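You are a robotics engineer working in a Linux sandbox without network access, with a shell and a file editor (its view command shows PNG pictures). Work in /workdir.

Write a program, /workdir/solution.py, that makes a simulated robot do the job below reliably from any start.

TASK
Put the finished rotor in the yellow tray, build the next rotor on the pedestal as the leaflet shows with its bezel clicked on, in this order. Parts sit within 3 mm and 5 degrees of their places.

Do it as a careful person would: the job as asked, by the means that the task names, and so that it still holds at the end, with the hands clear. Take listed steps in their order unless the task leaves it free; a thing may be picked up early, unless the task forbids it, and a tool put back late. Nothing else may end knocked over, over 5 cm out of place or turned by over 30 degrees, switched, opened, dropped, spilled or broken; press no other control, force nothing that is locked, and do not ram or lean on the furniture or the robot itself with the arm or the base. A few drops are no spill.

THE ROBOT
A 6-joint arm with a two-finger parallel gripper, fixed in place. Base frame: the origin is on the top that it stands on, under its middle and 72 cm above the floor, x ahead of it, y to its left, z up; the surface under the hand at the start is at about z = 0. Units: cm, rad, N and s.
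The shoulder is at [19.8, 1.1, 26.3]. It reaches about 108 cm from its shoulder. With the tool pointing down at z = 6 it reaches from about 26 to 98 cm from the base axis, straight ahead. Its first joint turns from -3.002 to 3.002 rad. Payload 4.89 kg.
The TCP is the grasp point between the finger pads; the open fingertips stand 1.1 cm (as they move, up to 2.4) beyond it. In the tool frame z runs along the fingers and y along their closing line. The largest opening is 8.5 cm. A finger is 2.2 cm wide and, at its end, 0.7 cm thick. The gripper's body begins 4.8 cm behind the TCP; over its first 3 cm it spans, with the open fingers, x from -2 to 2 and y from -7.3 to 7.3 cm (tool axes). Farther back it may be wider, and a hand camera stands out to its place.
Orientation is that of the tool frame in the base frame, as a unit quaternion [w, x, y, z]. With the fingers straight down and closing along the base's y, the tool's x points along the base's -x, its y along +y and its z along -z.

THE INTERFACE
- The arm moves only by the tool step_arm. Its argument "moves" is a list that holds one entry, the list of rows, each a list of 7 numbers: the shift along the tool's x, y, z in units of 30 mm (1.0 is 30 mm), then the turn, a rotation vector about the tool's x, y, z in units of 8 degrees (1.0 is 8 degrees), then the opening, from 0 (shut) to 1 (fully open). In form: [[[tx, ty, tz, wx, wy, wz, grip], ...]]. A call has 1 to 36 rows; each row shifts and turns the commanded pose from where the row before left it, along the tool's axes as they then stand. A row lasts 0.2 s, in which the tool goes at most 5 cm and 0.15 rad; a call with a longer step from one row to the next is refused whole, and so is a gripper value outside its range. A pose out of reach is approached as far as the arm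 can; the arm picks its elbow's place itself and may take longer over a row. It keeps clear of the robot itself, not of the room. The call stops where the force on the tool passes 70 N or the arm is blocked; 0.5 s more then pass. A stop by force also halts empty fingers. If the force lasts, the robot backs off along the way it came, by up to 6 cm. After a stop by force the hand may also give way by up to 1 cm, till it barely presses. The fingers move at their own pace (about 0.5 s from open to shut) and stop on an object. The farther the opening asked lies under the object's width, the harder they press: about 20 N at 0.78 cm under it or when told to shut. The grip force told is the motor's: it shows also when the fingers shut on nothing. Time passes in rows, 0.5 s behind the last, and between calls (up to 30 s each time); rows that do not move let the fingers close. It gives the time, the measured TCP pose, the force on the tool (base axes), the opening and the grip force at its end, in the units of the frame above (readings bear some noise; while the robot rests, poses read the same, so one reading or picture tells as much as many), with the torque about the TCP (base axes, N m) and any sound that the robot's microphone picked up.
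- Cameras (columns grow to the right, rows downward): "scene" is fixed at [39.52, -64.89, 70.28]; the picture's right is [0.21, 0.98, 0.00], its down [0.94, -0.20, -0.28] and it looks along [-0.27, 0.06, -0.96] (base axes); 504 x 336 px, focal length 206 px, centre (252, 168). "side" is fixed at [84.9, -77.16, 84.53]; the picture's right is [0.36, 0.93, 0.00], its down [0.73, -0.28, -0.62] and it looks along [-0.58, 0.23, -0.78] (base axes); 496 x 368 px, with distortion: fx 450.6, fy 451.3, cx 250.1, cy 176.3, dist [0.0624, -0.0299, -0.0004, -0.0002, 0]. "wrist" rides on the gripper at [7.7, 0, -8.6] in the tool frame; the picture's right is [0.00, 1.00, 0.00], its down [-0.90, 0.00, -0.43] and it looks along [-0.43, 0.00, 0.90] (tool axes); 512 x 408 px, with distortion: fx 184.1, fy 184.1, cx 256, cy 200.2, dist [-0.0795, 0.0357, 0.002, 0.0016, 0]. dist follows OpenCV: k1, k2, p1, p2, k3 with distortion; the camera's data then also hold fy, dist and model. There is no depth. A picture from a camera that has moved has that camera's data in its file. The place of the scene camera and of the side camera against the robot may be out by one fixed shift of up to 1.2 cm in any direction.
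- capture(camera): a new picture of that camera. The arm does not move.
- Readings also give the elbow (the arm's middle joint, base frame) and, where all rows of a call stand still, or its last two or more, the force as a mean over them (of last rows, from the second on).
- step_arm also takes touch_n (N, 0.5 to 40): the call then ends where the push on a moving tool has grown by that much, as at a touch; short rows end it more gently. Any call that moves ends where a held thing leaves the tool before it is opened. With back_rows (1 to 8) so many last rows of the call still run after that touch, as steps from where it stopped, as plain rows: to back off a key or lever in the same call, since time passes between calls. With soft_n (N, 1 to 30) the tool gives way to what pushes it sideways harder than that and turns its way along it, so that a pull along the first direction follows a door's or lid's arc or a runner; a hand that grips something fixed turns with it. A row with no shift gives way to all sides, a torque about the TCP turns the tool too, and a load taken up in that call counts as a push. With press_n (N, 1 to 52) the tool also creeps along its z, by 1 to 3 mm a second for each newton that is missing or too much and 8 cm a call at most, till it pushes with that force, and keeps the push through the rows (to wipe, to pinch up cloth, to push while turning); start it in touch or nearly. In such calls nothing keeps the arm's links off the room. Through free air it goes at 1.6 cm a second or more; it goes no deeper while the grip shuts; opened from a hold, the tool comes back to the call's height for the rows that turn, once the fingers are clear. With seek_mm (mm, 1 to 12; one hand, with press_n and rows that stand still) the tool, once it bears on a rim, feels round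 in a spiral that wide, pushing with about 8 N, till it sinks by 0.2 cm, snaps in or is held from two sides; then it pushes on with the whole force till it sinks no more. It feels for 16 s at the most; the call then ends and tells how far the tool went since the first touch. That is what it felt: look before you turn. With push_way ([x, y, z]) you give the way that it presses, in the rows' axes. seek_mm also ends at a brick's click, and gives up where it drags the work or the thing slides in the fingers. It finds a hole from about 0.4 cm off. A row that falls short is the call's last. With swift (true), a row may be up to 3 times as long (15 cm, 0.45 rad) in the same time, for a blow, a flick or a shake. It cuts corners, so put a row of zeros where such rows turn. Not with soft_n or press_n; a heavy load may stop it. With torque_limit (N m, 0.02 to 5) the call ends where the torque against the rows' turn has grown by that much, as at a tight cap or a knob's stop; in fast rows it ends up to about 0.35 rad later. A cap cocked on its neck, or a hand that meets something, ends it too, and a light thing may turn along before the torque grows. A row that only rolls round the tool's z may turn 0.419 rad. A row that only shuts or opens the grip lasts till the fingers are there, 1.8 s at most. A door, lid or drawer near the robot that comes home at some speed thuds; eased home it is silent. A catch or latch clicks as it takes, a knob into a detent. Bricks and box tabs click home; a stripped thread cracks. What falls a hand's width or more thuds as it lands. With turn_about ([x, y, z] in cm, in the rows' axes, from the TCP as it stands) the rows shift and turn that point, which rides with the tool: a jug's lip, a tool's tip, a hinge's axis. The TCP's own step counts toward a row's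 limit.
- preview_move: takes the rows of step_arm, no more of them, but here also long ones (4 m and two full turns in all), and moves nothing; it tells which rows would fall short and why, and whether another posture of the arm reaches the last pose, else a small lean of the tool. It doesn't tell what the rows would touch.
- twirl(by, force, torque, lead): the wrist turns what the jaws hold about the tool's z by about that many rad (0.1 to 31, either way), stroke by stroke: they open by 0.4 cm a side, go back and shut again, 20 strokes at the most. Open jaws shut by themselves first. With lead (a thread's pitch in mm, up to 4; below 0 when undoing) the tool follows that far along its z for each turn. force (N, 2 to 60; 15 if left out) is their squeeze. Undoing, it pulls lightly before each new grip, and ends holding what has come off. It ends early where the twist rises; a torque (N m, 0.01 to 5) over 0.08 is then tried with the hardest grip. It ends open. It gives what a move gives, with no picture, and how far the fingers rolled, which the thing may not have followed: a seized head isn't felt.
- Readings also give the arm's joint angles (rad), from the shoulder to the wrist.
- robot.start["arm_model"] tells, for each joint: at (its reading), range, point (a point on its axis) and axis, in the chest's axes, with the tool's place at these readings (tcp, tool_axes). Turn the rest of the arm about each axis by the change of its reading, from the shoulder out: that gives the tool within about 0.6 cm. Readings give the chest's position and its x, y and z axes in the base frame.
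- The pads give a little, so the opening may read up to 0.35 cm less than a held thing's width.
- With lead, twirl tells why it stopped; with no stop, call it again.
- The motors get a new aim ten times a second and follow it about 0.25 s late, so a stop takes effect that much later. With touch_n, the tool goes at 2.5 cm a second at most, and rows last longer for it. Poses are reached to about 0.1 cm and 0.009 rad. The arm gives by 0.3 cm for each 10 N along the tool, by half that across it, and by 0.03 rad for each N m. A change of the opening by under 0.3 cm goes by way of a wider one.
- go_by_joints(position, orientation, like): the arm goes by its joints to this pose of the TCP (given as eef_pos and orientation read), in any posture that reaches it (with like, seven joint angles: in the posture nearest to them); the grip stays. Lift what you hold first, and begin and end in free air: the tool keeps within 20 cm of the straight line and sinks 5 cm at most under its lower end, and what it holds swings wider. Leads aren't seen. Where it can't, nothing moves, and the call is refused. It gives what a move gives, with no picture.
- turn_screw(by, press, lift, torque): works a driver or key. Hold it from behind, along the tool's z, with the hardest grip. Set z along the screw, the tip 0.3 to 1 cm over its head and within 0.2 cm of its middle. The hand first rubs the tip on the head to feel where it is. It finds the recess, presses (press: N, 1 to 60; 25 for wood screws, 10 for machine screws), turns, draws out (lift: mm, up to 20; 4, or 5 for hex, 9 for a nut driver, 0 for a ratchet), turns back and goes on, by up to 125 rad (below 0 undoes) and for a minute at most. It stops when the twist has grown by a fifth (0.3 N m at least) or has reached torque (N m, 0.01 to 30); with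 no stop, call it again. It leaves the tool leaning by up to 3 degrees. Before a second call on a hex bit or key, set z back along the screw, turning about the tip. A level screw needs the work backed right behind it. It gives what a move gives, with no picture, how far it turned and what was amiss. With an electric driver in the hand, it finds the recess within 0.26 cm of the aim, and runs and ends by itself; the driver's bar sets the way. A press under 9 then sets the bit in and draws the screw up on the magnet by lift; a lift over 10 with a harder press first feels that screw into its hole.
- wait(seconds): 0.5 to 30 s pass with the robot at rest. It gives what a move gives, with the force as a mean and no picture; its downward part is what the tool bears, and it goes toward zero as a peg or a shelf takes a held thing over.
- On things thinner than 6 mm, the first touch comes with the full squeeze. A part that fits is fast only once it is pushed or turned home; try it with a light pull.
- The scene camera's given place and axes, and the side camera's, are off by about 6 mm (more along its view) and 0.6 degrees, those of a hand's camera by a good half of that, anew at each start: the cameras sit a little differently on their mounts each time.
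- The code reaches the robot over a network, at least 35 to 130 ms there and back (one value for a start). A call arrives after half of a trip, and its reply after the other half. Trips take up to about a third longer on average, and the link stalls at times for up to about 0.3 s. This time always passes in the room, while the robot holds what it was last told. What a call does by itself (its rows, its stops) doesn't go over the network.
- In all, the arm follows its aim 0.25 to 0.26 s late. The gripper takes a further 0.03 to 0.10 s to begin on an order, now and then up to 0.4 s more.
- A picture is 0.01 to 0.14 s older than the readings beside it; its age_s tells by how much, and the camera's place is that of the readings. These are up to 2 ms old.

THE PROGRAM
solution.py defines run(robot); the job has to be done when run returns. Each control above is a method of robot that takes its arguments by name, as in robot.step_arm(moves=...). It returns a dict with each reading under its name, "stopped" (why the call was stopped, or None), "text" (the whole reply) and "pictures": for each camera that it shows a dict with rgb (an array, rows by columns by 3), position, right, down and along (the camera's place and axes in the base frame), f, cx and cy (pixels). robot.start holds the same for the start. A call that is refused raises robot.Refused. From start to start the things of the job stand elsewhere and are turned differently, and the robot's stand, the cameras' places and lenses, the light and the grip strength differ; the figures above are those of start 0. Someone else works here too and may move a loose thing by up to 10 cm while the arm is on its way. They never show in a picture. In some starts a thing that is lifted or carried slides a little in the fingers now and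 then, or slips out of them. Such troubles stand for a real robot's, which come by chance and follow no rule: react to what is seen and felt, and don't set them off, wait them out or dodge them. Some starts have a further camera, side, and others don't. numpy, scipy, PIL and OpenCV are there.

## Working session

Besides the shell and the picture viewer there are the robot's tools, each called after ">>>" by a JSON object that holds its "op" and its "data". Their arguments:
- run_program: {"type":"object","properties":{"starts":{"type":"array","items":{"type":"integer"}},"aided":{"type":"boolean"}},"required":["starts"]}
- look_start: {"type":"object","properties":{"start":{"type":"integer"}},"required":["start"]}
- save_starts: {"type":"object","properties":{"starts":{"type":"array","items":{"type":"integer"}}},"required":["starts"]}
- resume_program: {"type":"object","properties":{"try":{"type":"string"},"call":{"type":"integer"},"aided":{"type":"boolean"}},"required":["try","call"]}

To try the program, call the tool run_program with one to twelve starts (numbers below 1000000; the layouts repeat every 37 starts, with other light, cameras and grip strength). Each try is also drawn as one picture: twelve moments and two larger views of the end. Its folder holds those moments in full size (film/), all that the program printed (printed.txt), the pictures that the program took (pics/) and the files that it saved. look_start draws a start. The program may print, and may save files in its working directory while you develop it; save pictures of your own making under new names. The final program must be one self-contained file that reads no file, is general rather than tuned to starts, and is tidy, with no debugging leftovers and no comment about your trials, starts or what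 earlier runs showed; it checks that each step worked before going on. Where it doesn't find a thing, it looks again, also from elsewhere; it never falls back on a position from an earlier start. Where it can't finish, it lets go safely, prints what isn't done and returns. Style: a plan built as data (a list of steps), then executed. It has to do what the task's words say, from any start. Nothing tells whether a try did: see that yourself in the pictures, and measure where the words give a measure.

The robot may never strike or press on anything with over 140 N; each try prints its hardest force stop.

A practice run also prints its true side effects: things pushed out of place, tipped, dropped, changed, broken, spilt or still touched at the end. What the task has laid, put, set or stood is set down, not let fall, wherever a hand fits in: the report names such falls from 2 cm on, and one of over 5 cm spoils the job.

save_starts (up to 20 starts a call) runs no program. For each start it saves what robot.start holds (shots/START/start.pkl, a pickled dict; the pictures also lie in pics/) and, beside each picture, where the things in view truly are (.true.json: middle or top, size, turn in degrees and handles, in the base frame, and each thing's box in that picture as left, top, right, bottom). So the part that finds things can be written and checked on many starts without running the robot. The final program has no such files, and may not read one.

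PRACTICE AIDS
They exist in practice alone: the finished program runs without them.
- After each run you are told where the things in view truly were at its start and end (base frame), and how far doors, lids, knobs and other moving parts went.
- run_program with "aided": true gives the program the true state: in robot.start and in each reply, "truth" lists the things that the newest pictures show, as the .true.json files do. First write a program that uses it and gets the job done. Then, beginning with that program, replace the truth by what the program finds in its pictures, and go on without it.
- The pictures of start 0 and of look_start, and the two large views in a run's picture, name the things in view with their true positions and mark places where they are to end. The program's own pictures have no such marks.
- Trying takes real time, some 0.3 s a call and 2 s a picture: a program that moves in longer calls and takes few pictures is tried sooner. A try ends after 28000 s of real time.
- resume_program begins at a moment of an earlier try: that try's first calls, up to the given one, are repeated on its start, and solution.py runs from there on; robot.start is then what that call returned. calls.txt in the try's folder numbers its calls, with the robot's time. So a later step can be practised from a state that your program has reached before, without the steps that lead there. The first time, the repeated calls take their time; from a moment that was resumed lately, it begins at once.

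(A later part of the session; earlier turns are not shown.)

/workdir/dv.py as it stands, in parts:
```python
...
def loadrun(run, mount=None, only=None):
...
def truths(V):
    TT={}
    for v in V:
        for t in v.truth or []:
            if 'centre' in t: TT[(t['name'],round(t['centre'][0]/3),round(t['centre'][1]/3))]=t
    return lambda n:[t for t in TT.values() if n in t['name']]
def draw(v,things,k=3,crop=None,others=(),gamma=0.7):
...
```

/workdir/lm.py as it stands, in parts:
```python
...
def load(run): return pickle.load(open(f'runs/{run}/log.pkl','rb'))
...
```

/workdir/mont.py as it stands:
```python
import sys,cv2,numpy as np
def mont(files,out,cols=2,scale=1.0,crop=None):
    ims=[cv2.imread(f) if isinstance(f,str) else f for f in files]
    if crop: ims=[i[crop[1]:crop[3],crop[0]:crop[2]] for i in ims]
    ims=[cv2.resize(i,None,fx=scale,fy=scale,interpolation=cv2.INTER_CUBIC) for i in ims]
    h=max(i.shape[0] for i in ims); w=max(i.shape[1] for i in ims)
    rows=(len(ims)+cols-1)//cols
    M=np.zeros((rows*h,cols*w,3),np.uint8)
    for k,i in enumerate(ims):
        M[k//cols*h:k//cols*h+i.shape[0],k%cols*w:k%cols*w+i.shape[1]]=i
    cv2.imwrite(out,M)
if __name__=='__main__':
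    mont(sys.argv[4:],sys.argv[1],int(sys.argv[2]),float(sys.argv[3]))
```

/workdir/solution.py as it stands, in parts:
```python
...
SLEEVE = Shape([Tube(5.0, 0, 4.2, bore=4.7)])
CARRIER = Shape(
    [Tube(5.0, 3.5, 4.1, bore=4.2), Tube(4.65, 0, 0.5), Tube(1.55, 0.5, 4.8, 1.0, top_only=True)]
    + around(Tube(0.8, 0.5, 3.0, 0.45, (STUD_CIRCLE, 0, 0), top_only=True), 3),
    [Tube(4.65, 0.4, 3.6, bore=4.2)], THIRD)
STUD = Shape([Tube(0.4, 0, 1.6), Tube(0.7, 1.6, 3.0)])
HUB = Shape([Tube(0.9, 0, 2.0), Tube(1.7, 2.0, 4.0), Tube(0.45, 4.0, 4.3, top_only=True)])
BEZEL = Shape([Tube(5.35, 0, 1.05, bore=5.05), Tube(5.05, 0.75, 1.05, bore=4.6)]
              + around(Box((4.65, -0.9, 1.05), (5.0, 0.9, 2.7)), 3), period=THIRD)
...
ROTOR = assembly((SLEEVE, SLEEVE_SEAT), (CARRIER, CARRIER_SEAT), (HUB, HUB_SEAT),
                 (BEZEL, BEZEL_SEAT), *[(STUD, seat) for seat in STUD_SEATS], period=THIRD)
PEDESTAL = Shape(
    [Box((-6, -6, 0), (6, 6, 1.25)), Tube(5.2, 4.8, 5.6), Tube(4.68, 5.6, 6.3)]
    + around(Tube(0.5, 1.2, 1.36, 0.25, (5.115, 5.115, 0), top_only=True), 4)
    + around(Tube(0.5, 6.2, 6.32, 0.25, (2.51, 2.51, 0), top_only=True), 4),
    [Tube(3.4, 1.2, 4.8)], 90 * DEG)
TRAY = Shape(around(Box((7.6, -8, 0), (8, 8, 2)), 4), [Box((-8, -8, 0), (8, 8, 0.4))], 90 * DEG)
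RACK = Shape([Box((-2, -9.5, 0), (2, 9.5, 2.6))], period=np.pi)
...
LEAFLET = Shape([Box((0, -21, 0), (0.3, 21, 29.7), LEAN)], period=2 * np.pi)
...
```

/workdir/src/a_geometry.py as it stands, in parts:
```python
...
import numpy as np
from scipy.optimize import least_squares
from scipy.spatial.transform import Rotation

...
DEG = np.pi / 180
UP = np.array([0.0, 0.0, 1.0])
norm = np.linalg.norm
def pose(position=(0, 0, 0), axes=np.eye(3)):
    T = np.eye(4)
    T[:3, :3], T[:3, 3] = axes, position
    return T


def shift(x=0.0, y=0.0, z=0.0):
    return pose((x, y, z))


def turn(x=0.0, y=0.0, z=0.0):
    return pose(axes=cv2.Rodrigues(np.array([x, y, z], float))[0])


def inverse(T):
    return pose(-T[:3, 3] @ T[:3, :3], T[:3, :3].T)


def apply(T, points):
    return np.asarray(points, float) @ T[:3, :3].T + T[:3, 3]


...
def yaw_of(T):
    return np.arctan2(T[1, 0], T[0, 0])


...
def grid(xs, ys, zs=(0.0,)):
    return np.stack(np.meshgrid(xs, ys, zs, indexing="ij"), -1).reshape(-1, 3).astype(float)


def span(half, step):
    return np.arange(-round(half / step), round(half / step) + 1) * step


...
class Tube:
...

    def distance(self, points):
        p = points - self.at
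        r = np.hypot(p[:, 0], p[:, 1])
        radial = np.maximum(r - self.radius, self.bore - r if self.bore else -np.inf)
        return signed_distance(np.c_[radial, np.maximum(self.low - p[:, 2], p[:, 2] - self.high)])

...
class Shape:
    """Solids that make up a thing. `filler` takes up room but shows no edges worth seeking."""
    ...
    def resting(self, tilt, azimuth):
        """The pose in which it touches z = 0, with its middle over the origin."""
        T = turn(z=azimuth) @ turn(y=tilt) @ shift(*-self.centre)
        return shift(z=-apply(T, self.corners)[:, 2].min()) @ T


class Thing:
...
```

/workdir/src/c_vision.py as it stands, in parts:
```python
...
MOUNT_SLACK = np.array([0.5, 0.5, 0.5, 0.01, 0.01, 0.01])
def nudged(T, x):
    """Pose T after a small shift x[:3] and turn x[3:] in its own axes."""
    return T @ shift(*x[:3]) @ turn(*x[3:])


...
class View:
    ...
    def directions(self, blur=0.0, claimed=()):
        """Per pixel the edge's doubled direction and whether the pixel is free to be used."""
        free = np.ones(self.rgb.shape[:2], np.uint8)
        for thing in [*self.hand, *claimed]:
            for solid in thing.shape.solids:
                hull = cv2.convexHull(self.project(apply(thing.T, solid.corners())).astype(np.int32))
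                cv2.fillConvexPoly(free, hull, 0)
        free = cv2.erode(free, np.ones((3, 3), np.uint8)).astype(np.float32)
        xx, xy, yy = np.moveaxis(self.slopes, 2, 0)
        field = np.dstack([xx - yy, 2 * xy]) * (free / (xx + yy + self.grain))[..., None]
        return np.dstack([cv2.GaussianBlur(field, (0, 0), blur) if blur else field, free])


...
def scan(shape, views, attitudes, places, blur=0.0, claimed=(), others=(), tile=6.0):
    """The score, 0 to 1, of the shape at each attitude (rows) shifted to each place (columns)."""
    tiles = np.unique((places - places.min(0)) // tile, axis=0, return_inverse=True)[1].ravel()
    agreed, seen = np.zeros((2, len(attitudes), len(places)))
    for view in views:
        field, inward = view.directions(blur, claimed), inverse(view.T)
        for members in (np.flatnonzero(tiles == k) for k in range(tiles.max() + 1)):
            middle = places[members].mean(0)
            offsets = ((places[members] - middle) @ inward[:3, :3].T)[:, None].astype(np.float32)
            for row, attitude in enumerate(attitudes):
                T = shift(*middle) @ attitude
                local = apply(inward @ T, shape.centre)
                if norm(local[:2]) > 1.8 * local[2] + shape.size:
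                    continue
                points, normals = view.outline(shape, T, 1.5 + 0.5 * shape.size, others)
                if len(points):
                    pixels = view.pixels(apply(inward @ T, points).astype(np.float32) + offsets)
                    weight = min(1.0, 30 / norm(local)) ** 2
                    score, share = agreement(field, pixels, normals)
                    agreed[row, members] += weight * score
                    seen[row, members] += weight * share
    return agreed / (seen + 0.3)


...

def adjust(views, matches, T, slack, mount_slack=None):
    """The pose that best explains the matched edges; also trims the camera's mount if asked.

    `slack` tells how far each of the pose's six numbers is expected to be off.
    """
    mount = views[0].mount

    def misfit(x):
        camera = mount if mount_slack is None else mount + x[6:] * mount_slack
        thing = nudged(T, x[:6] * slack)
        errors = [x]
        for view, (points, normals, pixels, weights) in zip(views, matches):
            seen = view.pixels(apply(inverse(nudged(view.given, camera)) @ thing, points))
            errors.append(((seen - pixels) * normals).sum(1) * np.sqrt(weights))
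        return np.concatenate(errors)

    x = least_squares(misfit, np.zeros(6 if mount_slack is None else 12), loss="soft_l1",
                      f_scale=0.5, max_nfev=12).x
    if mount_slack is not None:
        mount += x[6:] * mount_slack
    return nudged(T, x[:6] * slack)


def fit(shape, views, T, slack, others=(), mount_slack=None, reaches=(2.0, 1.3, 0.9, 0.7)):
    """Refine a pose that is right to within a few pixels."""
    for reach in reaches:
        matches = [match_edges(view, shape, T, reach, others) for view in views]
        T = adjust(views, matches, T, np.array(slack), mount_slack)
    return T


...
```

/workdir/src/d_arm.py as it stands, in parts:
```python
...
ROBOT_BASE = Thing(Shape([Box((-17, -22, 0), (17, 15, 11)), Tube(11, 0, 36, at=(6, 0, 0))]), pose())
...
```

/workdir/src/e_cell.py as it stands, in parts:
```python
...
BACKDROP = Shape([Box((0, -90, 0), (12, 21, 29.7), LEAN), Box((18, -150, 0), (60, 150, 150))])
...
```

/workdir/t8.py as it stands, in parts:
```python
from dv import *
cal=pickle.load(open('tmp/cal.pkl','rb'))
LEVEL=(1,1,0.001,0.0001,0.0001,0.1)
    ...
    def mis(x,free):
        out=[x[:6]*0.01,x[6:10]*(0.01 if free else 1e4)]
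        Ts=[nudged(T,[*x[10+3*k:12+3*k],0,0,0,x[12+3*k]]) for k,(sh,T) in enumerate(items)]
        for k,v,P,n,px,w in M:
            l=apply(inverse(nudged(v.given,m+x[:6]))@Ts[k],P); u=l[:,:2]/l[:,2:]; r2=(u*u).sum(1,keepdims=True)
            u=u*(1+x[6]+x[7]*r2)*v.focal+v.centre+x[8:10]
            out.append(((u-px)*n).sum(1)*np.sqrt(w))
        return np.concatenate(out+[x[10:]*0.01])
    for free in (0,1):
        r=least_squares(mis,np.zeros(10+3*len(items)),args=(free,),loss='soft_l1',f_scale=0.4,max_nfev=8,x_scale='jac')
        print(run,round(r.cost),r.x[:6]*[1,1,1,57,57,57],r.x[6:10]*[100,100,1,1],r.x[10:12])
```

```bash
cd /workdir; python - <<'E'
s=open('src/c_vision.py').read()
a=s.index('def adjust('); b=s.index('def fit(')
s=s[:a]+'''def solve(misfit, count):
    """Numbers of about unit size that make the misfit, in pixels, small; outliers count little."""
    x = np.zeros(count)
    for _ in range(2):
        errors = misfit(x)
        slopes = np.array([misfit(x + 1e-3 * unit) - errors for unit in np.eye(count)]) / 1e-3
        weights = np.ones(len(errors))
        for scale in (3, 1.5, 0.8, 0.5, 0.5, 0.5, 0.5, 0.5):
            weighted = slopes * weights
            step = np.linalg.solve(weighted @ slopes.T + np.eye(count), -weighted @ errors - x)
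            weights = 1 / np.hypot(1, (errors + step @ slopes) / scale)
        x = x + step
    return x


def adjust(views, matches, T, slack, mount_slack=None):
    """The pose that best explains the matched edges; also trims the camera's mount if asked.

    `slack` tells how far each of the pose's six numbers is expected to be off.
    """
    mount = views[0].mount

    def misfit(x):
        camera = mount if mount_slack is None else mount + x[6:] * mount_slack
        thing, errors = nudged(T, x[:6] * slack), []
        for view, (points, normals, pixels, weights) in zip(views, matches):
            seen = view.pixels(apply(inverse(nudged(view.given, camera)) @ thing, points))
            errors.append(((seen - pixels) * normals).sum(1) * np.sqrt(weights))
        return np.concatenate(errors)

    x = solve(misfit, 6 if mount_slack is None else 12)
    if mount_slack is not None:
        mount += x[6:] * mount_slack
    return nudged(T, x[:6] * slack)


'''+s[b:]
open('src/c_vision.py','w').write(s)
s=open('src/a_geometry.py').read().replace("from scipy.optimize import least_squares\n","")
open('src/a_geometry.py','w').write(s)
s=open('t8.py').read()
a=s.index("    for free in (0,1)")
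s=s[:a]+'''    for free in (0,1):
        sc=np.r_[MOUNT_SLACK,np.array([0.01,0.01,2,2])*free,np.tile([1,1,0.1],len(items))]
        x=solve(lambda x:mis(x*sc,1),len(sc))*sc
        print(run,round(np.sqrt(1+(mis(x,1)/0.4)**2).sum()-len(mis(x,1))),x[:6]*[1,1,1,57,57,57],x[6:10]*[100,100,1,1],x[10:12])
'''
open('t8.py','w').write(s)
E
python t2.py; python t8.py
```

```text
021_start29 0.63/0.23 yaw 0.544/0.457 [-0.11   0.094] [-0.107  0.083] 0.0 [ 0.367  0.175  0.225 -0.001 -0.38   0.207] [ 0.017 -0.133 -0.052] 8.2
021_start7 0.58/0.25 yaw 0.555/0.466 [-0.055  0.092] [-0.055  0.093] -0.1 [-0.077 -0.328 -0.386  0.098  0.252  0.029] [ 0.002 -0.144 -0.061] 7.5
022_start0 0.58/0.24 yaw 0.597/0.500 [-0.01  -0.013] [ 0.02  -0.012] 0.1 [-0.336 -0.551 -0.849 -0.247  0.106  0.043] [-0.052 -0.14  -0.046] 7.3
022_start11 0.63/0.29 yaw 0.569/0.474 [-0.07  -0.022] [-0.071 -0.013] 0.0 [-0.041 -0.188  0.552 -0.082  0.173  0.399] [-0.103 -0.106 -0.033] 7.6
022_start12 0.57/0.21 yaw 0.536/0.456 [-0.121  0.02 ] [-0.1    0.018] 0.1 [-0.07   0.166 -0.265 -0.072  0.258  0.36 ] [-0.007 -0.138 -0.026] 7.6
022_start18 0.62/0.23 yaw 0.584/0.489 [0.019 0.096] [0.024 0.079] 0.2 [ 0.187 -0.276  0.132 -0.451  0.179 -0.267] [-0.018 -0.144 -0.037] 7.6
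022_start20 0.52/0.25 yaw 0.590/0.496 [-0.123 -0.001] [-0.103 -0.035] 0.1 [-0.221 -0.265  0.745 -0.057 -0.033 -0.12 ] [ 0.07  -0.033 -0.011] 7.4
022_start26 0.51/0.22 yaw 0.577/0.483 [-0.041  0.069] [-0.033  0.085] 0.1 [ 0.023 -0.318 -0.79  -0.156 -0.266 -0.13 ] [ 0.045 -0.045 -0.017] 7.6
022_start32 0.59/0.33 yaw 0.533/0.440 [0.039 0.014] [0.053 0.013] -0.1 [0.164 0.019 1.09  0.06  0.118 0.35 ] [-0.086 -0.206 -0.059] 7.6
022_start34 0.57/0.27 yaw 0.556/0.455 [0.019 0.142] [0.014 0.107] 0.0 [ 0.072  0.1   -0.25   0.12   0.488 -0.202] [ 0.055 -0.17  -0.027] 7.5
022_start4 0.50/0.25 yaw 0.543/0.466 [-0.039 -0.051] [-0.031 -0.053] 0.1 [-0.125 -0.086 -0.294 -0.327  0.199 -0.197] [ 0.015 -0.089 -0.028] 7.4
022_start8 0.56/0.28 yaw 0.537/0.449 [ 0.057 -0.072] [ 0.061 -0.063] 0.1 [-0.254  0.166  0.295 -0.447  0.287  0.279] [-0.022 -0.189 -0.033] 7.6
021_start29 6098 [ 0.005  0.031  0.022  0.07  -0.029 -0.044] [0. 0. 0. 0.] [ 0.008 -0.001]
021_start29 6084 [-0.003  0.022  0.042  0.139 -0.048 -0.045] [-0.098  0.059 -0.139 -0.317] [ 0.008 -0.002]
021_start7 7312 [-0.01   0.03   0.032  0.068 -0.006 -0.037] [0. 0. 0. 0.] [0.003 0.006]
021_start7 7279 [-0.022  0.024  0.055  0.079 -0.045 -0.038] [-0.046 -0.086 -0.262 -0.083] [0.002 0.002]
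022_start0 5636 [-0.001  0.021  0.015  0.039 -0.02   0.017] [0. 0. 0. 0.] [0.002 0.006]
022_start0 5624 [-0.012  0.017  0.017  0.042 -0.043  0.017] [ 0.039 -0.061 -0.169 -0.037] [0.001 0.005]
022_start11 6414 [-0.002  0.012  0.012  0.011 -0.017  0.036] [0. 0. 0. 0.] [-0.002  0.009]
022_start11 6360 [-0.014  0.005  0.01   0.114 -0.073  0.032] [ 0.036  0.027 -0.318 -0.405] [-0.004  0.005]
022_start12 5587 [ 0.006 -0.007  0.012 -0.002 -0.03   0.036] [0. 0. 0. 0.] [ 0.004 -0.001]
022_start12 5568 [ 0.    -0.016  0.014  0.081 -0.048  0.038] [ 0.028  0.013 -0.116 -0.356] [ 0.002 -0.001]
022_start18 7499 [ 0.01   0.014  0.012  0.01  -0.047  0.028] [0. 0. 0. 0.] [0.001 0.006]
022_start18 7480 [ 0.007  0.011  0.013  0.1   -0.064  0.029] [ 0.012  0.029 -0.094 -0.342] [-0.     0.005]
022_start20 5608 [ 0.009  0.002  0.017  0.018 -0.042  0.042] [0. 0. 0. 0.] [ 0.007 -0.002]
022_start20 5583 [-0.008 -0.01   0.046  0.07  -0.078  0.04 ] [-0.096  0.011 -0.269 -0.277] [ 0.006 -0.003]
022_start26 6991 [ 0.011  0.013  0.017  0.023 -0.039 -0.017] [0. 0. 0. 0.] [-0.002  0.005]
022_start26 6935 [ 0.006  0.008  0.019  0.14  -0.073 -0.017] [ 0.047 -0.002 -0.184 -0.442] [-0.003  0.003]
```

```bash
cd /workdir; python - <<'E'
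s=open('src/a_geometry.py').read()
s=s.replace('''    def distance(self, points):
        return np.min([solid.distance(points) for solid in self.solids], axis=0)
''','''    def turned(self):
        """What of it looks the same at any turn about z."""
        kept = [solid for solid in self.shown if isinstance(solid, Tube) and not solid.at[:2].any()]
        return Shape(kept, self.filler)

    def distance(self, points):
        return np.min([solid.distance(points) for solid in self.solids], axis=0)
''')
open('src/a_geometry.py','w').write(s)
E
cat > t9.py <<'E'
from dv import *
cal=pickle.load(open('tmp/cal.pkl','rb'))
LEVEL=(1,1,0.001,0.0001,0.0001,0.1)
def peaks(S,P,n,apart):
    S=S.copy(); out=[]
    for _ in range(n):
        k=S.argmax(); out.append((S[k],k)); S[norm((P-P[k])[:,:2],axis=1)<apart]=-1
    return out
for run,(m,B) in list(cal.items())[int(sys.argv[1])::2]:
    V=loadrun(run,m.copy(),lambda e:e['tag'] in('survey',)); g=truths(V)
    lf=min(g('leaflet'),key=lambda t:norm(t['centre'][:2]-apply(B,(31,2,0))[:2])); L=shift(*lf['centre'][:2])@turn(z=(lf['yaw']+90)*DEG)@shift(-9.5)
    tr=[t for v in V for t in v.truth if 'tray' in t['name']][0]; tr=shift(*tr.get('top',tr.get('centre'))[:2])@turn(z=tr['yaw']*DEG)
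    known=[Thing(PEDESTAL,B),Thing(ROTOR,B),Thing(LEAFLET,L),Thing(RACK,B@shift(14,15)),Thing(TRAY,tr)]
    print(run)
    for n,sh in (('carrier',CARRIER),('sleeve',SLEEVE),('bezel',BEZEL),('hub',HUB),('stud',STUD)):
      for mode in ('up','tip')[:1+(n in('hub','stud'))]:
        t0=time.time(); step=0.35 if n=='stud' and mode=='up' else 0.6
        P=apply(B,grid(span(28,step),span(44,step)+8)); P=P[np.min([t.distance(P+UP) for t in known+[Thing(BACKDROP,L),ROBOT_BASE]],axis=0)>-0.3]
        A=[pose()] if mode=='up' else [sh.resting(t*DEG,a) for t in (45,90) for a in np.arange(8)*45*DEG]
        S=scan(sh.turned(),V,A,P,blur=1.0 if mode=='tip' or n!='stud' else 0.6,claimed=known,tile=8).max(0)
        pk=peaks(S,P,6 if n=='stud' else 3,2.0)
        def lab(k):
            t=min(g(n),key=lambda t:norm(P[k][:2]-t['centre'][:2])); d=norm(P[k][:2]-t['centre'][:2])
            return f"[T{t['tilt']} {d:.1f}]" if d<2 else '(%d,%d)'%tuple(apply(inverse(B),P[k])[:2])
        print('  ',n,mode,' '.join(f'{s:.2f}{lab(k)}' for s,k in pk),'%.1fs'%(time.time()-t0))
      for t in g(n)[:1]:
        if n!='stud':
            known.append(Thing(sh,shift(*t['centre'][:2]))) 
E
(python t9.py 0 > tmp/a.txt &  python t9.py 1 > tmp/b.txt; wait); cat tmp/a.txt tmp/b.txt
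```

```text
021_start29
   carrier up 0.51[T0 0.3] 0.45(-23,1) 0.31(0,41) 0.9s
   sleeve up 0.60[T0 0.3] 0.35(0,41) 0.31(1,2) 0.7s
   bezel up 0.56[T0 0.1] 0.54(-22,2) 0.44(-2,24) 0.9s
   hub up 0.45[T0 0.2] 0.36(4,4) 0.32(0,15) 0.6s
   hub tip 0.41(4,4) 0.39(0,25) 0.38(0,16) 8.4s
   stud up 0.47[T0 0.1] 0.37[T0 0.1] 0.32(5,4) 0.32(-14,18) 0.31[T0 0.3] 0.30(-18,3) 0.8s
   stud tip 0.39(0,20) 0.37(0,17) 0.35(0,22) 0.35(0,15) 0.34(0,26) 0.33(-4,29) 5.6s
022_start0
   carrier up 0.60[T0 0.3] 0.51(-18,-12) 0.31(13,37) 0.9s
   sleeve up 0.66[T0 0.1] 0.32(-3,19) 0.31(-2,17) 0.7s
   bezel up 0.58[T0 0.6] 0.45(-5,21) 0.43(-1,15) 0.9s
   hub up 0.60[T0 0.1] 0.34(4,4) 0.25(7,-21) 0.6s
   hub tip 0.49(4,3) 0.39(0,18) 0.39(-3,22) 8.0s
   stud up 0.47[T0 0.1] 0.43[T0 0.1] 0.38(5,4) 0.35(5,2) 0.30(-14,-9) 0.29(12,-22) 0.7s
   stud tip 0.36(-2,22) 0.34(-4,24) 0.33(4,3) 0.32(-1,21) 0.31(1,18) 0.29(-6,24) 5.9s
022_start12
   carrier up 0.50[T0 0.2] 0.42(14,-13) 0.35(1,38) 0.9s
   sleeve up 0.58[T0 0.2] 0.41(1,38) 0.26(1,1) 0.7s
   bezel up 0.58[T0 0.2] 0.39(-6,23) 0.36(0,18) 0.9s
   hub up 0.39[T0 0.3] 0.27(3,18) 0.27(12,21) 0.6s
   hub tip 0.42(-2,24) 0.42(0,23) 0.38(1,21) 7.6s
   stud up 0.37[T0 0.2] 0.36[T0 0.2] 0.32[T0 0.2] 0.29(3,16) 0.29(16,-8) 0.29(5,2) 0.7s
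   stud tip 0.36(-1,24) 0.33(-3,25) 0.32(0,22) 0.30(-5,26) 0.28(2,21) 0.27(2,16) 5.7s
022_start20
   carrier up 0.59[T0 0.1] 0.47(-18,-6) 0.37(5,36) 0.9s
   sleeve up 0.59[T0 0.3] 0.40(5,36) 0.31(3,-28) 0.7s
   bezel up 0.63[T0 0.3] 0.47(-1,22) 0.43(-17,-6) 0.9s
   hub up 0.57[T0 0.1] 0.31(4,-24) 0.31(4,4) 0.6s
   hub tip 0.44(1,15) 0.44(1,21) 0.42(1,18) 7.4s
   stud up 0.41[T0 0.1] 0.39[T0 0.1] 0.38[T0 0.2] 0.33(-14,-9) 0.32(5,4) 0.32(-17,-1) 0.7s
   stud tip 0.42(-1,26) 0.40(1,24) 0.40(1,21) 0.40(1,14) 0.38(1,16) 0.33(4,31) 5.4s
022_start32
   carrier up 0.62[T0 0.3] 0.48(-10,-28) 0.30(10,36) 0.8s
   sleeve up 0.65[T0 0.2] 0.35(10,-26) 0.33(-2,17) 0.6s
   bezel up 0.64[T0 0.1] 0.47(-8,-28) 0.40(-2,23) 0.8s
   hub up 0.51[T0 0.3] 0.38(-7,-24) 0.38(12,-23) 0.5s
   hub tip 0.49(4,-2) 0.46(4,3) 0.44(4,0) 6.8s
   stud up 0.43[T0 0.0] 0.40(-14,15) 0.38(-14,17) 0.37(-9,-23) 0.37(5,-4) 0.36[T0 0.2] 0.7s
   stud tip 0.42(10,32) 0.40(0,26) 0.40(-5,-31) 0.39(0,15) 0.36(0,18) 0.34(0,22) 4.9s
022_start4
   carrier up 0.62[T0 0.1] 0.44(-16,-6) 0.36(9,32) 0.8s
   sleeve up 0.59[T0 0.4] 0.37(10,33) 0.34(1,18) 0.7s
   bezel up 0.62[T0 0.2] 0.50(-16,-5) 0.46(1,18) 0.9s
   hub up 0.33(-13,-5) 0.32[T0 0.3] 0.30(3,12) 0.5s
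   hub tip 0.43(2,11) 0.43(3,14) 0.40(-15,-2) 6.8s
   stud up 0.38[T0 0.2] 0.36(-17,-1) 0.35(-12,-7) 0.34(-12,-4) 0.31(-5,23) 0.31(5,-18) 0.6s
   stud tip 0.39(3,11) 0.35(2,8) 0.34(5,19) 0.33(4,15) 0.33(-4,23) 0.32(-13,-5) 5.0s
021_start7
   carrier up 0.66[T0 0.3] 0.52(-13,-15) 0.33(0,38) 1.0s
   sleeve up 0.62[T0 0.4] 0.33[T0 1.8] 0.32(0,38) 0.7s
   bezel up 0.59[T0 0.4] 0.51(-12,-15) 0.43(10,-11) 0.9s
   hub up 0.43[T0 0.4] 0.36(0,34) 0.31(11,-14) 0.6s
   hub tip 0.48(4,-2) 0.41(4,0) 0.35(4,2) 8.9s
   stud up 0.38[T0 0.1] 0.37[T0 0.1] 0.36(1,33) 0.36(5,-2) 0.35(12,-15) 0.35(5,-4) 0.7s
   stud tip 0.41(-10,27) 0.40(-6,26) 0.39(4,-3) 0.36(-14,24) 0.34(-4,26) 0.34(-1,24) 5.8s
022_start11
   carrier up 0.65[T0 0.0] 0.48(-15,-14) 0.41(9,42) 0.9s
   sleeve up 0.66[T0 0.3] 0.41(9,42) 0.36(2,17) 0.7s
   bezel up 0.62[T0 0.4] 0.55(-14,-13) 0.44(1,20) 0.9s
   hub up 0.54[T0 0.2] 0.35(11,-2) 0.34(5,18) 0.6s
   hub tip 0.40(4,21) 0.39(11,-2) 0.38(6,17) 7.6s
   stud up 0.50[T0 0.0] 0.39[T0 0.3] 0.38(6,17) 0.34(-11,-10) 0.33(7,13) 0.31(-12,-17) 0.7s
   stud tip 0.49(5,23) 0.45(6,20) 0.38(7,16) 0.37(7,13) 0.29(21,7) 0.28(14,-9) 5.6s
022_start18
   carrier up 0.45(-15,-3) 0.43[T0 0.6] 0.32(1,34) 0.9s
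   sleeve up 0.62[T0 0.2] 0.35(1,34) 0.31(-5,19) 0.7s
   bezel up 0.55[T0 0.3] 0.47(-15,-2) 0.44(-6,21) 0.9s
   hub up 0.49[T0 0.1] 0.32(-14,0) 0.31(-12,-1) 0.6s
   hub tip 0.42(-14,0) 0.34[T0 0.7] 0.32(-3,21) 7.7s
   stud up 0.40(-11,-1) 0.32(-12,-6) 0.30[T0 0.3] 0.27(5,37) 0.27[T0 0.2] 0.27(-18,0) 0.7s
   stud tip 0.35(-12,-6) 0.35(0,15) 0.32(0,18) 0.31(21,10) 0.29(-4,24) 0.29(-3,22) 5.9s
022_start26
   carrier up 0.53[T0 0.3] 0.47(-16,0) 0.34(0,38) 0.9s
   sleeve up 0.68[T0 0.1] 0.39(0,38) 0.29(0,19) 0.7s
   bezel up 0.56[T0 0.2] 0.48(-14,0) 0.46(-1,22) 0.9s
   hub up 0.32(-14,3) 0.31(12,0) 0.29(-12,2) 0.6s
   hub tip 0.47(1,17) 0.46(1,19) 0.44(1,15) 7.7s
   stud up 0.45[T0 0.1] 0.40[T0 0.1] 0.35(-12,16) 0.32(-12,22) 0.32(-12,13) 0.32(-12,19) 0.7s
   stud tip 0.45(2,13) 0.44(2,20) 0.44(2,18) 0.42(2,15) 0.41(-4,25) 0.40(2,22) 5.7s
022_start34
   carrier up 0.53[T0 0.2] 0.47(11,-20) 0.33(-5,38) 0.8s
   sleeve up 0.62[T0 0.1] 0.33(-5,38) 0.29(-7,24) 0.6s
   bezel up 0.58[T0 0.3] 0.41(11,-3) 0.40(-7,24) 0.9s
   hub up 0.37(11,0) 0.29(19,27) 0.26[T68 1.1] 0.6s
   hub tip 0.36(0,23) 0.35(-1,24) 0.35(10,0) 7.3s
   stud up 0.44[T0 0.1] 0.39(7,16) 0.34[T0 0.1] 0.33[T0 0.3] 0.31(13,-7) 0.31(-6,34) 0.7s
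   stud tip 0.41[T0 1.2] 0.33(-5,27) 0.32(-1,24) 0.32(14,-7) 0.32(-7,29) 0.32(0,23) 5.3s
022_start8
   carrier up 0.62[T0 0.2] 0.49(-11,-18) 0.34(0,40) 0.8s
   sleeve up 0.67[T0 0.1] 0.32(13,-14) 0.29(-3,18) 0.6s
   bezel up 0.64[T0 0.2] 0.48(-10,-17) 0.39(-3,21) 0.8s
   hub up 0.30(4,-4) 0.29(1,36) 0.26(-7,25) 0.5s
   hub tip 0.37(-9,25) 0.36(1,37) 0.36(-6,24) 6.8s
   stud up 0.38[T0 0.2] 0.37[T0 0.1] 0.36(5,-4) 0.33(7,16) 0.32(5,-1) 0.32(-9,26) 0.6s
   stud tip 0.35(-1,12) 0.35(0,17) 0.35(-3,24) 0.35(0,24) 0.35(-9,26) 0.34(-6,25) 4.9s
```

```bash
cd /workdir; cat > t10.py <<'E'
from dv import *
cal=pickle.load(open('tmp/cal.pkl','rb'))
LEVEL=(1,1,0.001,0.0001,0.0001,0.1)
run='022_start26'; m,B=cal[run]
V=loadrun(run,m.copy(),lambda e:e['tag'] in('survey',)); g=truths(V)
tr=[t for v in V for t in v.truth if 'tray' in t['name']]; print(tr[0],tr[-1]); tr=tr[0]; tr=shift(*tr.get('top',tr.get('centre'))[:2])@turn(z=tr['yaw']*DEG)
tr=fit(TRAY,V,tr,LEVEL); print(tr[:3,3],yaw_of(tr)/DEG)
mont([draw(v,[(TRAY,tr)],4,90) for v in (V[2],V[4],V[5],V[3])],'tmp/m.png',2)
E
python t10.py
```

```text
{'name': 'yellow tray', 'top': [39.5, -63.6, 0.4], 'size': [14.8, 14.8], 'yaw': -134.0} {'name': 'yellow tray', 'centre': [39.5, -63.6, 1.0], 'size': [16.0, 16.0, 2.0], 'yaw': -134.0, 'tilt': 0, 'foot_top_z': [0.0, 2.0]}
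[ 39.533 -63.528  -0.001] -134.15916618521774
```

View /workdir/tmp/m.png

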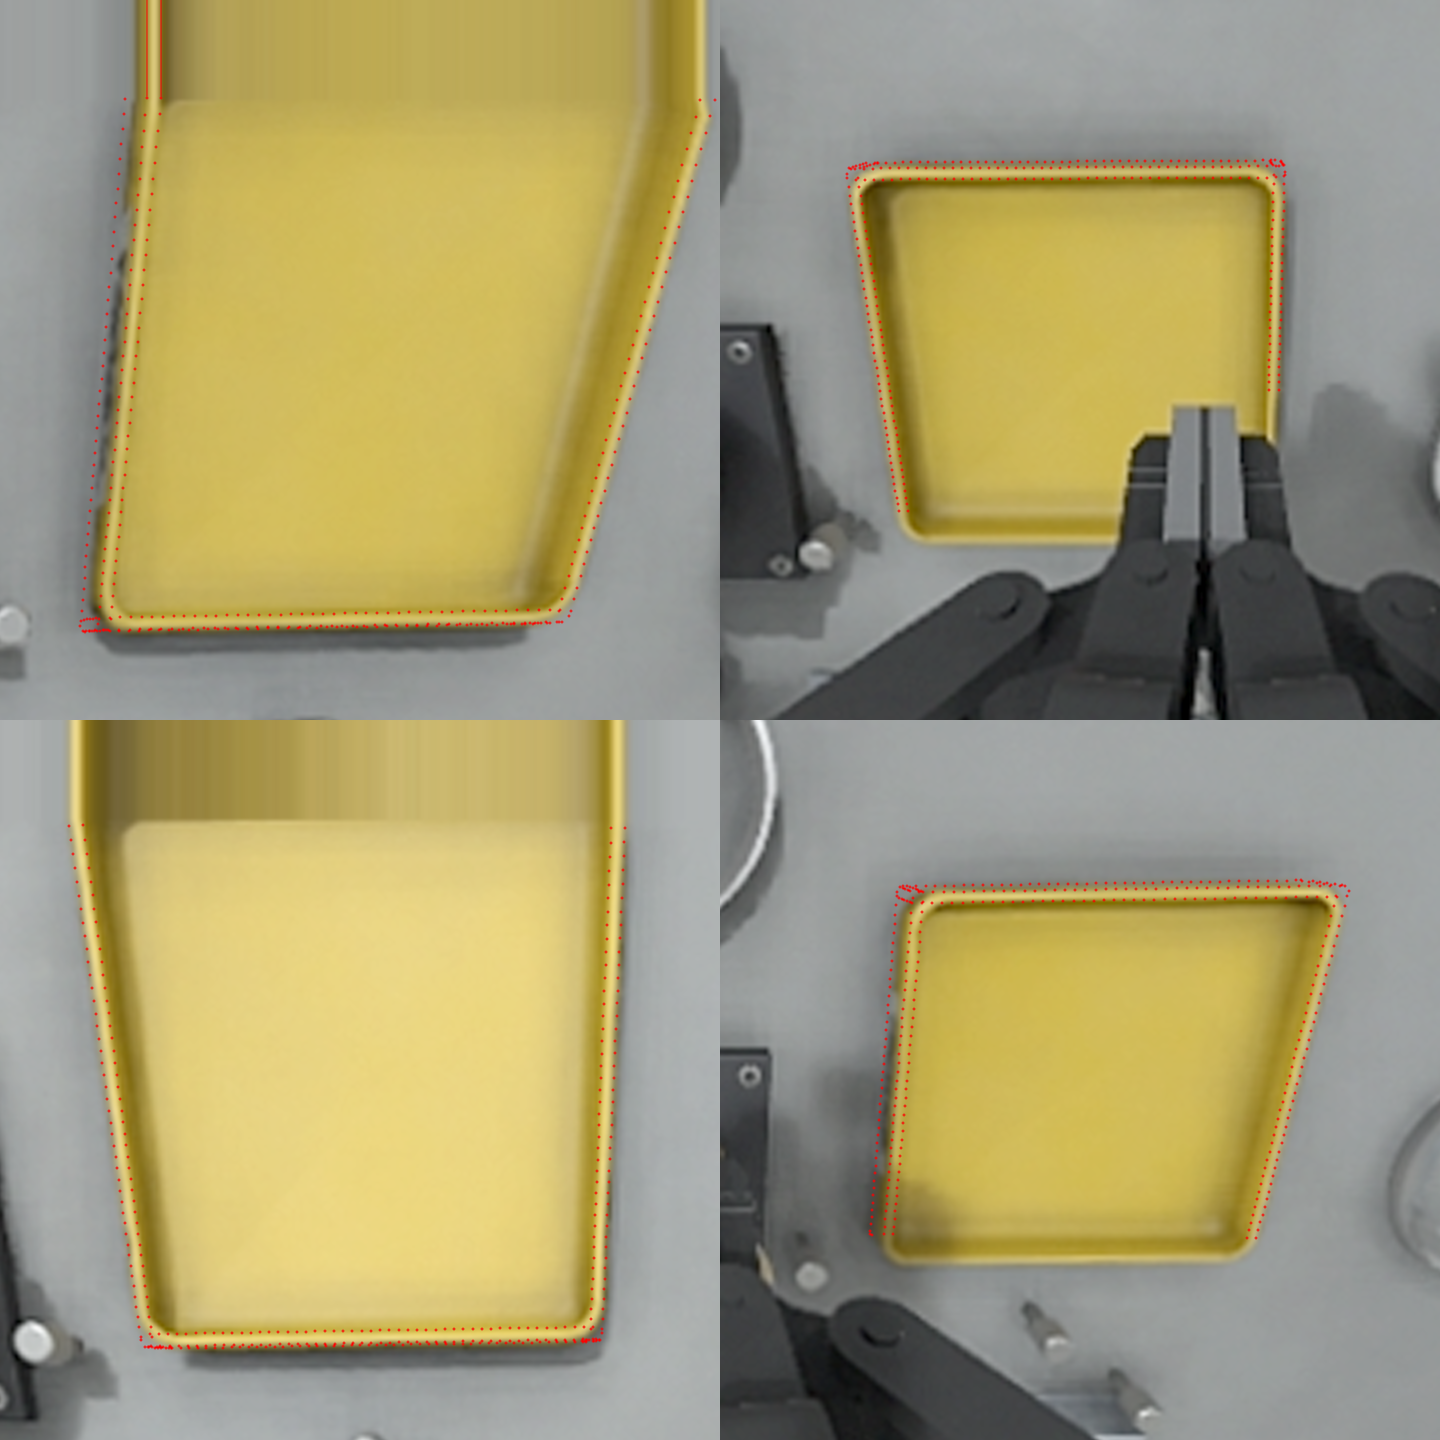

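```bash
cd /workdir; python - <<'E'
s=open('src/c_vision.py').read()
s=s.replace('''        field = np.dstack([xx - yy, 2 * xy]) * (free / (xx + yy + self.grain))[..., None]
        return np.dstack([cv2.GaussianBlur(field, (0, 0), blur) if blur else field, free])
''','''        total = xx + yy + self.grain
        field = np.dstack([(xx - yy) / total, 2 * xy / total, free]) * free[..., None]
        return cv2.GaussianBlur(field, (0, 0), blur) if blur else field
''').replace("np.ones((3, 3), np.uint8)","np.ones((5, 5), np.uint8)").replace("agreed / (seen + 0.3)","agreed / (seen + 0.6)")
open('src/c_vision.py','w').write(s)
s=open('t9.py').read()
s=s.replace("(('carrier',CARRIER),('sleeve',SLEEVE),","(('sleeve',SLEEVE),('carrier',CARRIER),").replace("known.append(Thing(sh,shift(*t['centre'][:2])))","known.append(Thing(sh,shift(*t['centre'][:2])@turn(z=t['yaw']*DEG)))")
s=s.replace("        pk=peaks","        if n in('sleeve','carrier','bezel'): S=S\n        pk=peaks")
open('t9.py','w').write(s)
E
(python t9.py 0 > tmp/a.txt &  python t9.py 1 > tmp/b.txt; wait); cat tmp/a.txt tmp/b.txt
```

```text
021_start29
   sleeve up 0.53[T0 0.3] 0.37(10,-23) 0.31(0,41) 0.6s
   carrier up 0.43[T0 0.3] 0.33(-22,2) 0.27(0,41) 0.8s
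   bezel up 0.50[T0 0.1] 0.43(-22,2) 0.30(-2,24) 0.8s
   hub up 0.40[T0 0.2] 0.25(0,15) 0.25(4,5) 0.6s
   hub tip 0.31(0,22) 0.31(0,25) 0.30(-19,2) 7.4s
   stud up 0.43[T0 0.1] 0.33[T0 0.1] 0.28[T0 0.3] 0.27(-18,2) 0.26(-18,0) 0.25(1,17) 0.7s
   stud tip 0.31(0,18) 0.30(0,20) 0.27(0,15) 0.26(1,27) 0.25(-18,2) 0.23(1,24) 5.4s
022_start0
   sleeve up 0.59[T0 0.1] 0.36(9,-25) 0.27(13,37) 0.7s
   carrier up 0.52[T0 0.3] 0.28(13,37) 0.21(-17,-10) 0.8s
   bezel up 0.51[T0 0.6] 0.31(-5,21) 0.31[T0 1.6] 0.9s
   hub up 0.54[T0 0.1] 0.25(4,4) 0.18(11,10) 0.6s
   hub tip 0.31[T0 0.9] 0.29(4,3) 0.29(-2,22) 7.7s
   stud up 0.43[T0 0.1] 0.40[T0 0.1] 0.27(5,4) 0.24[T0 0.1] 0.24(5,2) 0.21(13,0) 0.7s
   stud tip 0.24(-2,22) 0.24(-1,21) 0.23(-4,25) 0.22(0,18) 0.20(-17,-7) 0.20(4,-23) 5.8s
022_start12
   sleeve up 0.50[T0 0.2] 0.37(1,38) 0.30(19,-27) 0.6s
   carrier up 0.40[T0 0.2] 0.32(1,38) 0.20(0,39) 0.8s
   bezel up 0.53[T0 0.2] 0.25(2,36) 0.23(0,37) 0.9s
   hub up 0.35[T0 0.3] 0.22(12,21) 0.21(12,11) 0.6s
   hub tip 0.33(-1,24) 0.32(-3,25) 0.27(0,22) 7.5s
   stud up 0.32[T0 0.2] 0.31[T0 0.2] 0.29[T0 0.2] 0.22(4,43) 0.21(2,22) 0.20(11,10) 0.7s
   stud tip 0.24(-3,25) 0.23(4,42) 0.23(0,23) 0.22(-5,28) 0.21[T0 0.9] 0.19(-5,4) 5.2s
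022_start20
   sleeve up 0.53[T0 0.3] 0.37(5,36) 0.35(3,-28) 0.6s
   carrier up 0.52[T0 0.1] 0.34(5,36) 0.27(-17,-5) 0.8s
   bezel up 0.58[T0 0.3] 0.33(-17,-6) 0.31(-1,23) 0.8s
   hub up 0.52[T0 0.1] 0.23(1,14) 0.22(4,4) 0.6s
   hub tip 0.35(1,21) 0.34(1,15) 0.33(1,24) 7.5s
   stud up 0.36[T0 0.1] 0.35[T0 0.1] 0.34[T0 0.2] 0.26(-14,-9) 0.25(2,14) 0.22(10,35) 0.7s
   stud tip 0.34(1,21) 0.31(1,14) 0.31(1,23) 0.30(1,25) 0.30(1,18) 0.24(-18,-1) 5.5s
022_start32
   sleeve up 0.57[T0 0.2] 0.41(10,-26) 0.27(10,37) 0.6s
   carrier up 0.54[T0 0.3] 0.28(10,36) 0.27(-8,-26) 0.8s
   bezel up 0.58[T0 0.1] 0.36(-8,-27) 0.33(4,2) 0.8s
   hub up 0.46[T0 0.3] 0.28(0,14) 0.26(-7,-24) 0.5s
   hub tip 0.32(-10,26) 0.30(-8,26) 0.28(0,15) 7.0s
   stud up 0.39[T0 0.0] 0.34(1,13) 0.32[T0 0.2] 0.31(-8,-23) 0.26[T0 0.1] 0.25(-9,27) 0.7s
   stud tip 0.31(0,15) 0.29(0,18) 0.29(-9,27) 0.28(-11,27) 0.27(-1,27) 0.26(0,22) 5.0s
022_start4
   sleeve up 0.53[T0 0.4] 0.37(2,-15) 0.34(10,33) 0.6s
   carrier up 0.56[T0 0.1] 0.32(9,32) 0.27(-16,-5) 0.8s
   bezel up 0.56[T0 0.2] 0.38(-16,-5) 0.31(1,18) 0.8s
   hub up 0.26(-13,-5) 0.23(-14,-2) 0.23(3,12) 0.5s
   hub tip 0.33(3,14) 0.32(-15,-2) 0.30(2,10) 7.0s
   stud up 0.35[T0 0.2] 0.28[T0 0.3] 0.28[T0 0.2] 0.27(-12,-5) 0.27(-5,23) 0.22(6,-18) 0.6s
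   stud tip 0.29(3,10) 0.24(4,12) 0.24(5,18) 0.23(-6,24) 0.22(-4,23) 0.22(-12,-6) 5.0s
021_start7
   sleeve up 0.56[T0 0.4] 0.46(8,-11) 0.30[T0 1.8] 0.7s
   carrier up 0.59[T0 0.3] 0.30(0,38) 0.27(-11,-15) 0.8s
   bezel up 0.54[T0 0.4] 0.39(-12,-15) 0.33(4,2) 0.9s
   hub up 0.40[T0 0.4] 0.22(-9,-12) 0.22(4,0) 0.6s
   hub tip 0.26[T0 1.0] 0.25(-10,-12) 0.24(-8,26) 7.6s
   stud up 0.36[T0 0.1] 0.35[T0 0.1] 0.24(-6,26) 0.24(-9,-12) 0.24(5,-2) 0.22(-1,24) 0.7s
   stud tip 0.33(-9,27) 0.33(-5,26) 0.27(0,24) 0.23(-3,25) 0.21(-14,24) 0.21(-8,-17) 5.6s
022_start11
   sleeve up 0.59[T0 0.3] 0.41(11,-6) 0.37(9,42) 0.6s
   carrier up 0.59[T0 0.0] 0.37(9,42) 0.28(-13,-13) 0.8s
   bezel up 0.56[T0 0.4] 0.41(-14,-13) 0.30(12,-5) 0.8s
   hub up 0.49[T0 0.2] 0.25(11,-2) 0.20(5,19) 0.6s
   hub tip 0.30(11,-2) 0.27[T0 0.8] 0.25(5,19) 7.3s
   stud up 0.46[T0 0.0] 0.34[T0 0.3] 0.29(6,18) 0.24(14,-10) 0.23(7,15) 0.22(11,-1) 0.7s
   stud tip 0.35(6,21) 0.32(5,24) 0.29(7,16) 0.29(6,19) 0.25(7,14) 0.22(-18,9) 5.6s
022_start18
   sleeve up 0.56[T0 0.2] 0.33(10,-2) 0.32(1,34) 0.7s
   carrier up 0.39[T0 0.6] 0.30(1,34) 0.23(-4,19) 0.9s
   bezel up 0.51[T0 0.3] 0.33(-15,-2) 0.30[T0 1.9] 0.9s
   hub up 0.43[T0 0.1] 0.23(-15,0) 0.20(-12,-1) 0.6s
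   hub tip 0.30[T0 0.7] 0.30(-14,0) 0.26(-3,21) 7.9s
   stud up 0.24[T0 0.3] 0.23(-11,0) 0.21(-2,22) 0.21(-12,-7) 0.21(5,38) 0.20(-1,20) 0.7s
   stud tip 0.23(1,15) 0.22(-11,-5) 0.21(0,17) 0.20[T90 1.1] 0.20(-4,25) 0.19(-6,-3) 5.5s
022_start26
   sleeve up 0.62[T0 0.1] 0.40(12,-3) 0.36(0,38) 0.7s
   carrier up 0.47[T0 0.3] 0.31(0,38) 0.22(-14,1) 0.8s
   bezel up 0.52[T0 0.2] 0.37(-14,0) 0.28(-1,22) 0.9s
   hub up 0.24(2,20) 0.24(2,18) 0.22(2,15) 0.6s
   hub tip 0.33(1,17) 0.31(1,19) 0.31(1,23) 8.0s
   stud up 0.42[T0 0.1] 0.34[T0 0.1] 0.26(3,18) 0.26[T0 0.2] 0.25(3,16) 0.24(3,13) 0.7s
   stud tip 0.35(2,18) 0.35(2,20) 0.33(2,24) 0.31(2,15) 0.30(2,13) 0.27(18,26) 5.9s
022_start34
   sleeve up 0.53[T0 0.1] 0.37(10,-4) 0.31(-5,38) 0.6s
   carrier up 0.47[T0 0.2] 0.31(-5,38) 0.19(-4,39) 0.8s
   bezel up 0.54[T0 0.3] 0.28(11,-3) 0.27(-7,40) 0.9s
   hub up 0.25(11,0) 0.24[T68 1.1] 0.22(19,27) 0.6s
   hub tip 0.26(0,23) 0.26(-1,24) 0.26(1,22) 7.4s
   stud up 0.41[T0 0.1] 0.38(7,17) 0.28[T0 0.3] 0.27[T0 0.1] 0.23(14,-7) 0.22(0,24) 0.7s
   stud tip 0.32[T0 1.2] 0.26[T0 0.8] 0.25(7,17) 0.24(14,-7) 0.22(-4,27) 0.21(-7,29) 5.3s
022_start8
   sleeve up 0.60[T0 0.1] 0.42(13,-14) 0.27(0,41) 0.6s
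   carrier up 0.54[T0 0.2] 0.31(0,40) 0.24(-10,-17) 0.8s
   bezel up 0.58[T0 0.2] 0.38(-10,-17) 0.34(2,40) 0.8s
   hub up 0.21(-7,25) 0.20(-8,-15) 0.20(4,-4) 0.5s
   hub tip 0.30(-8,25) 0.27(-6,24) 0.25(-10,26) 7.0s
   stud up 0.34[T0 0.2] 0.31(7,16) 0.30[T0 0.1] 0.28(-6,26) 0.27[T0 0.2] 0.25(-9,26) 0.6s
   stud tip 0.27(0,24) 0.27(-10,27) 0.26(-7,26) 0.26(8,17) 0.25(-5,26) 0.24(0,17) 5.0s
```

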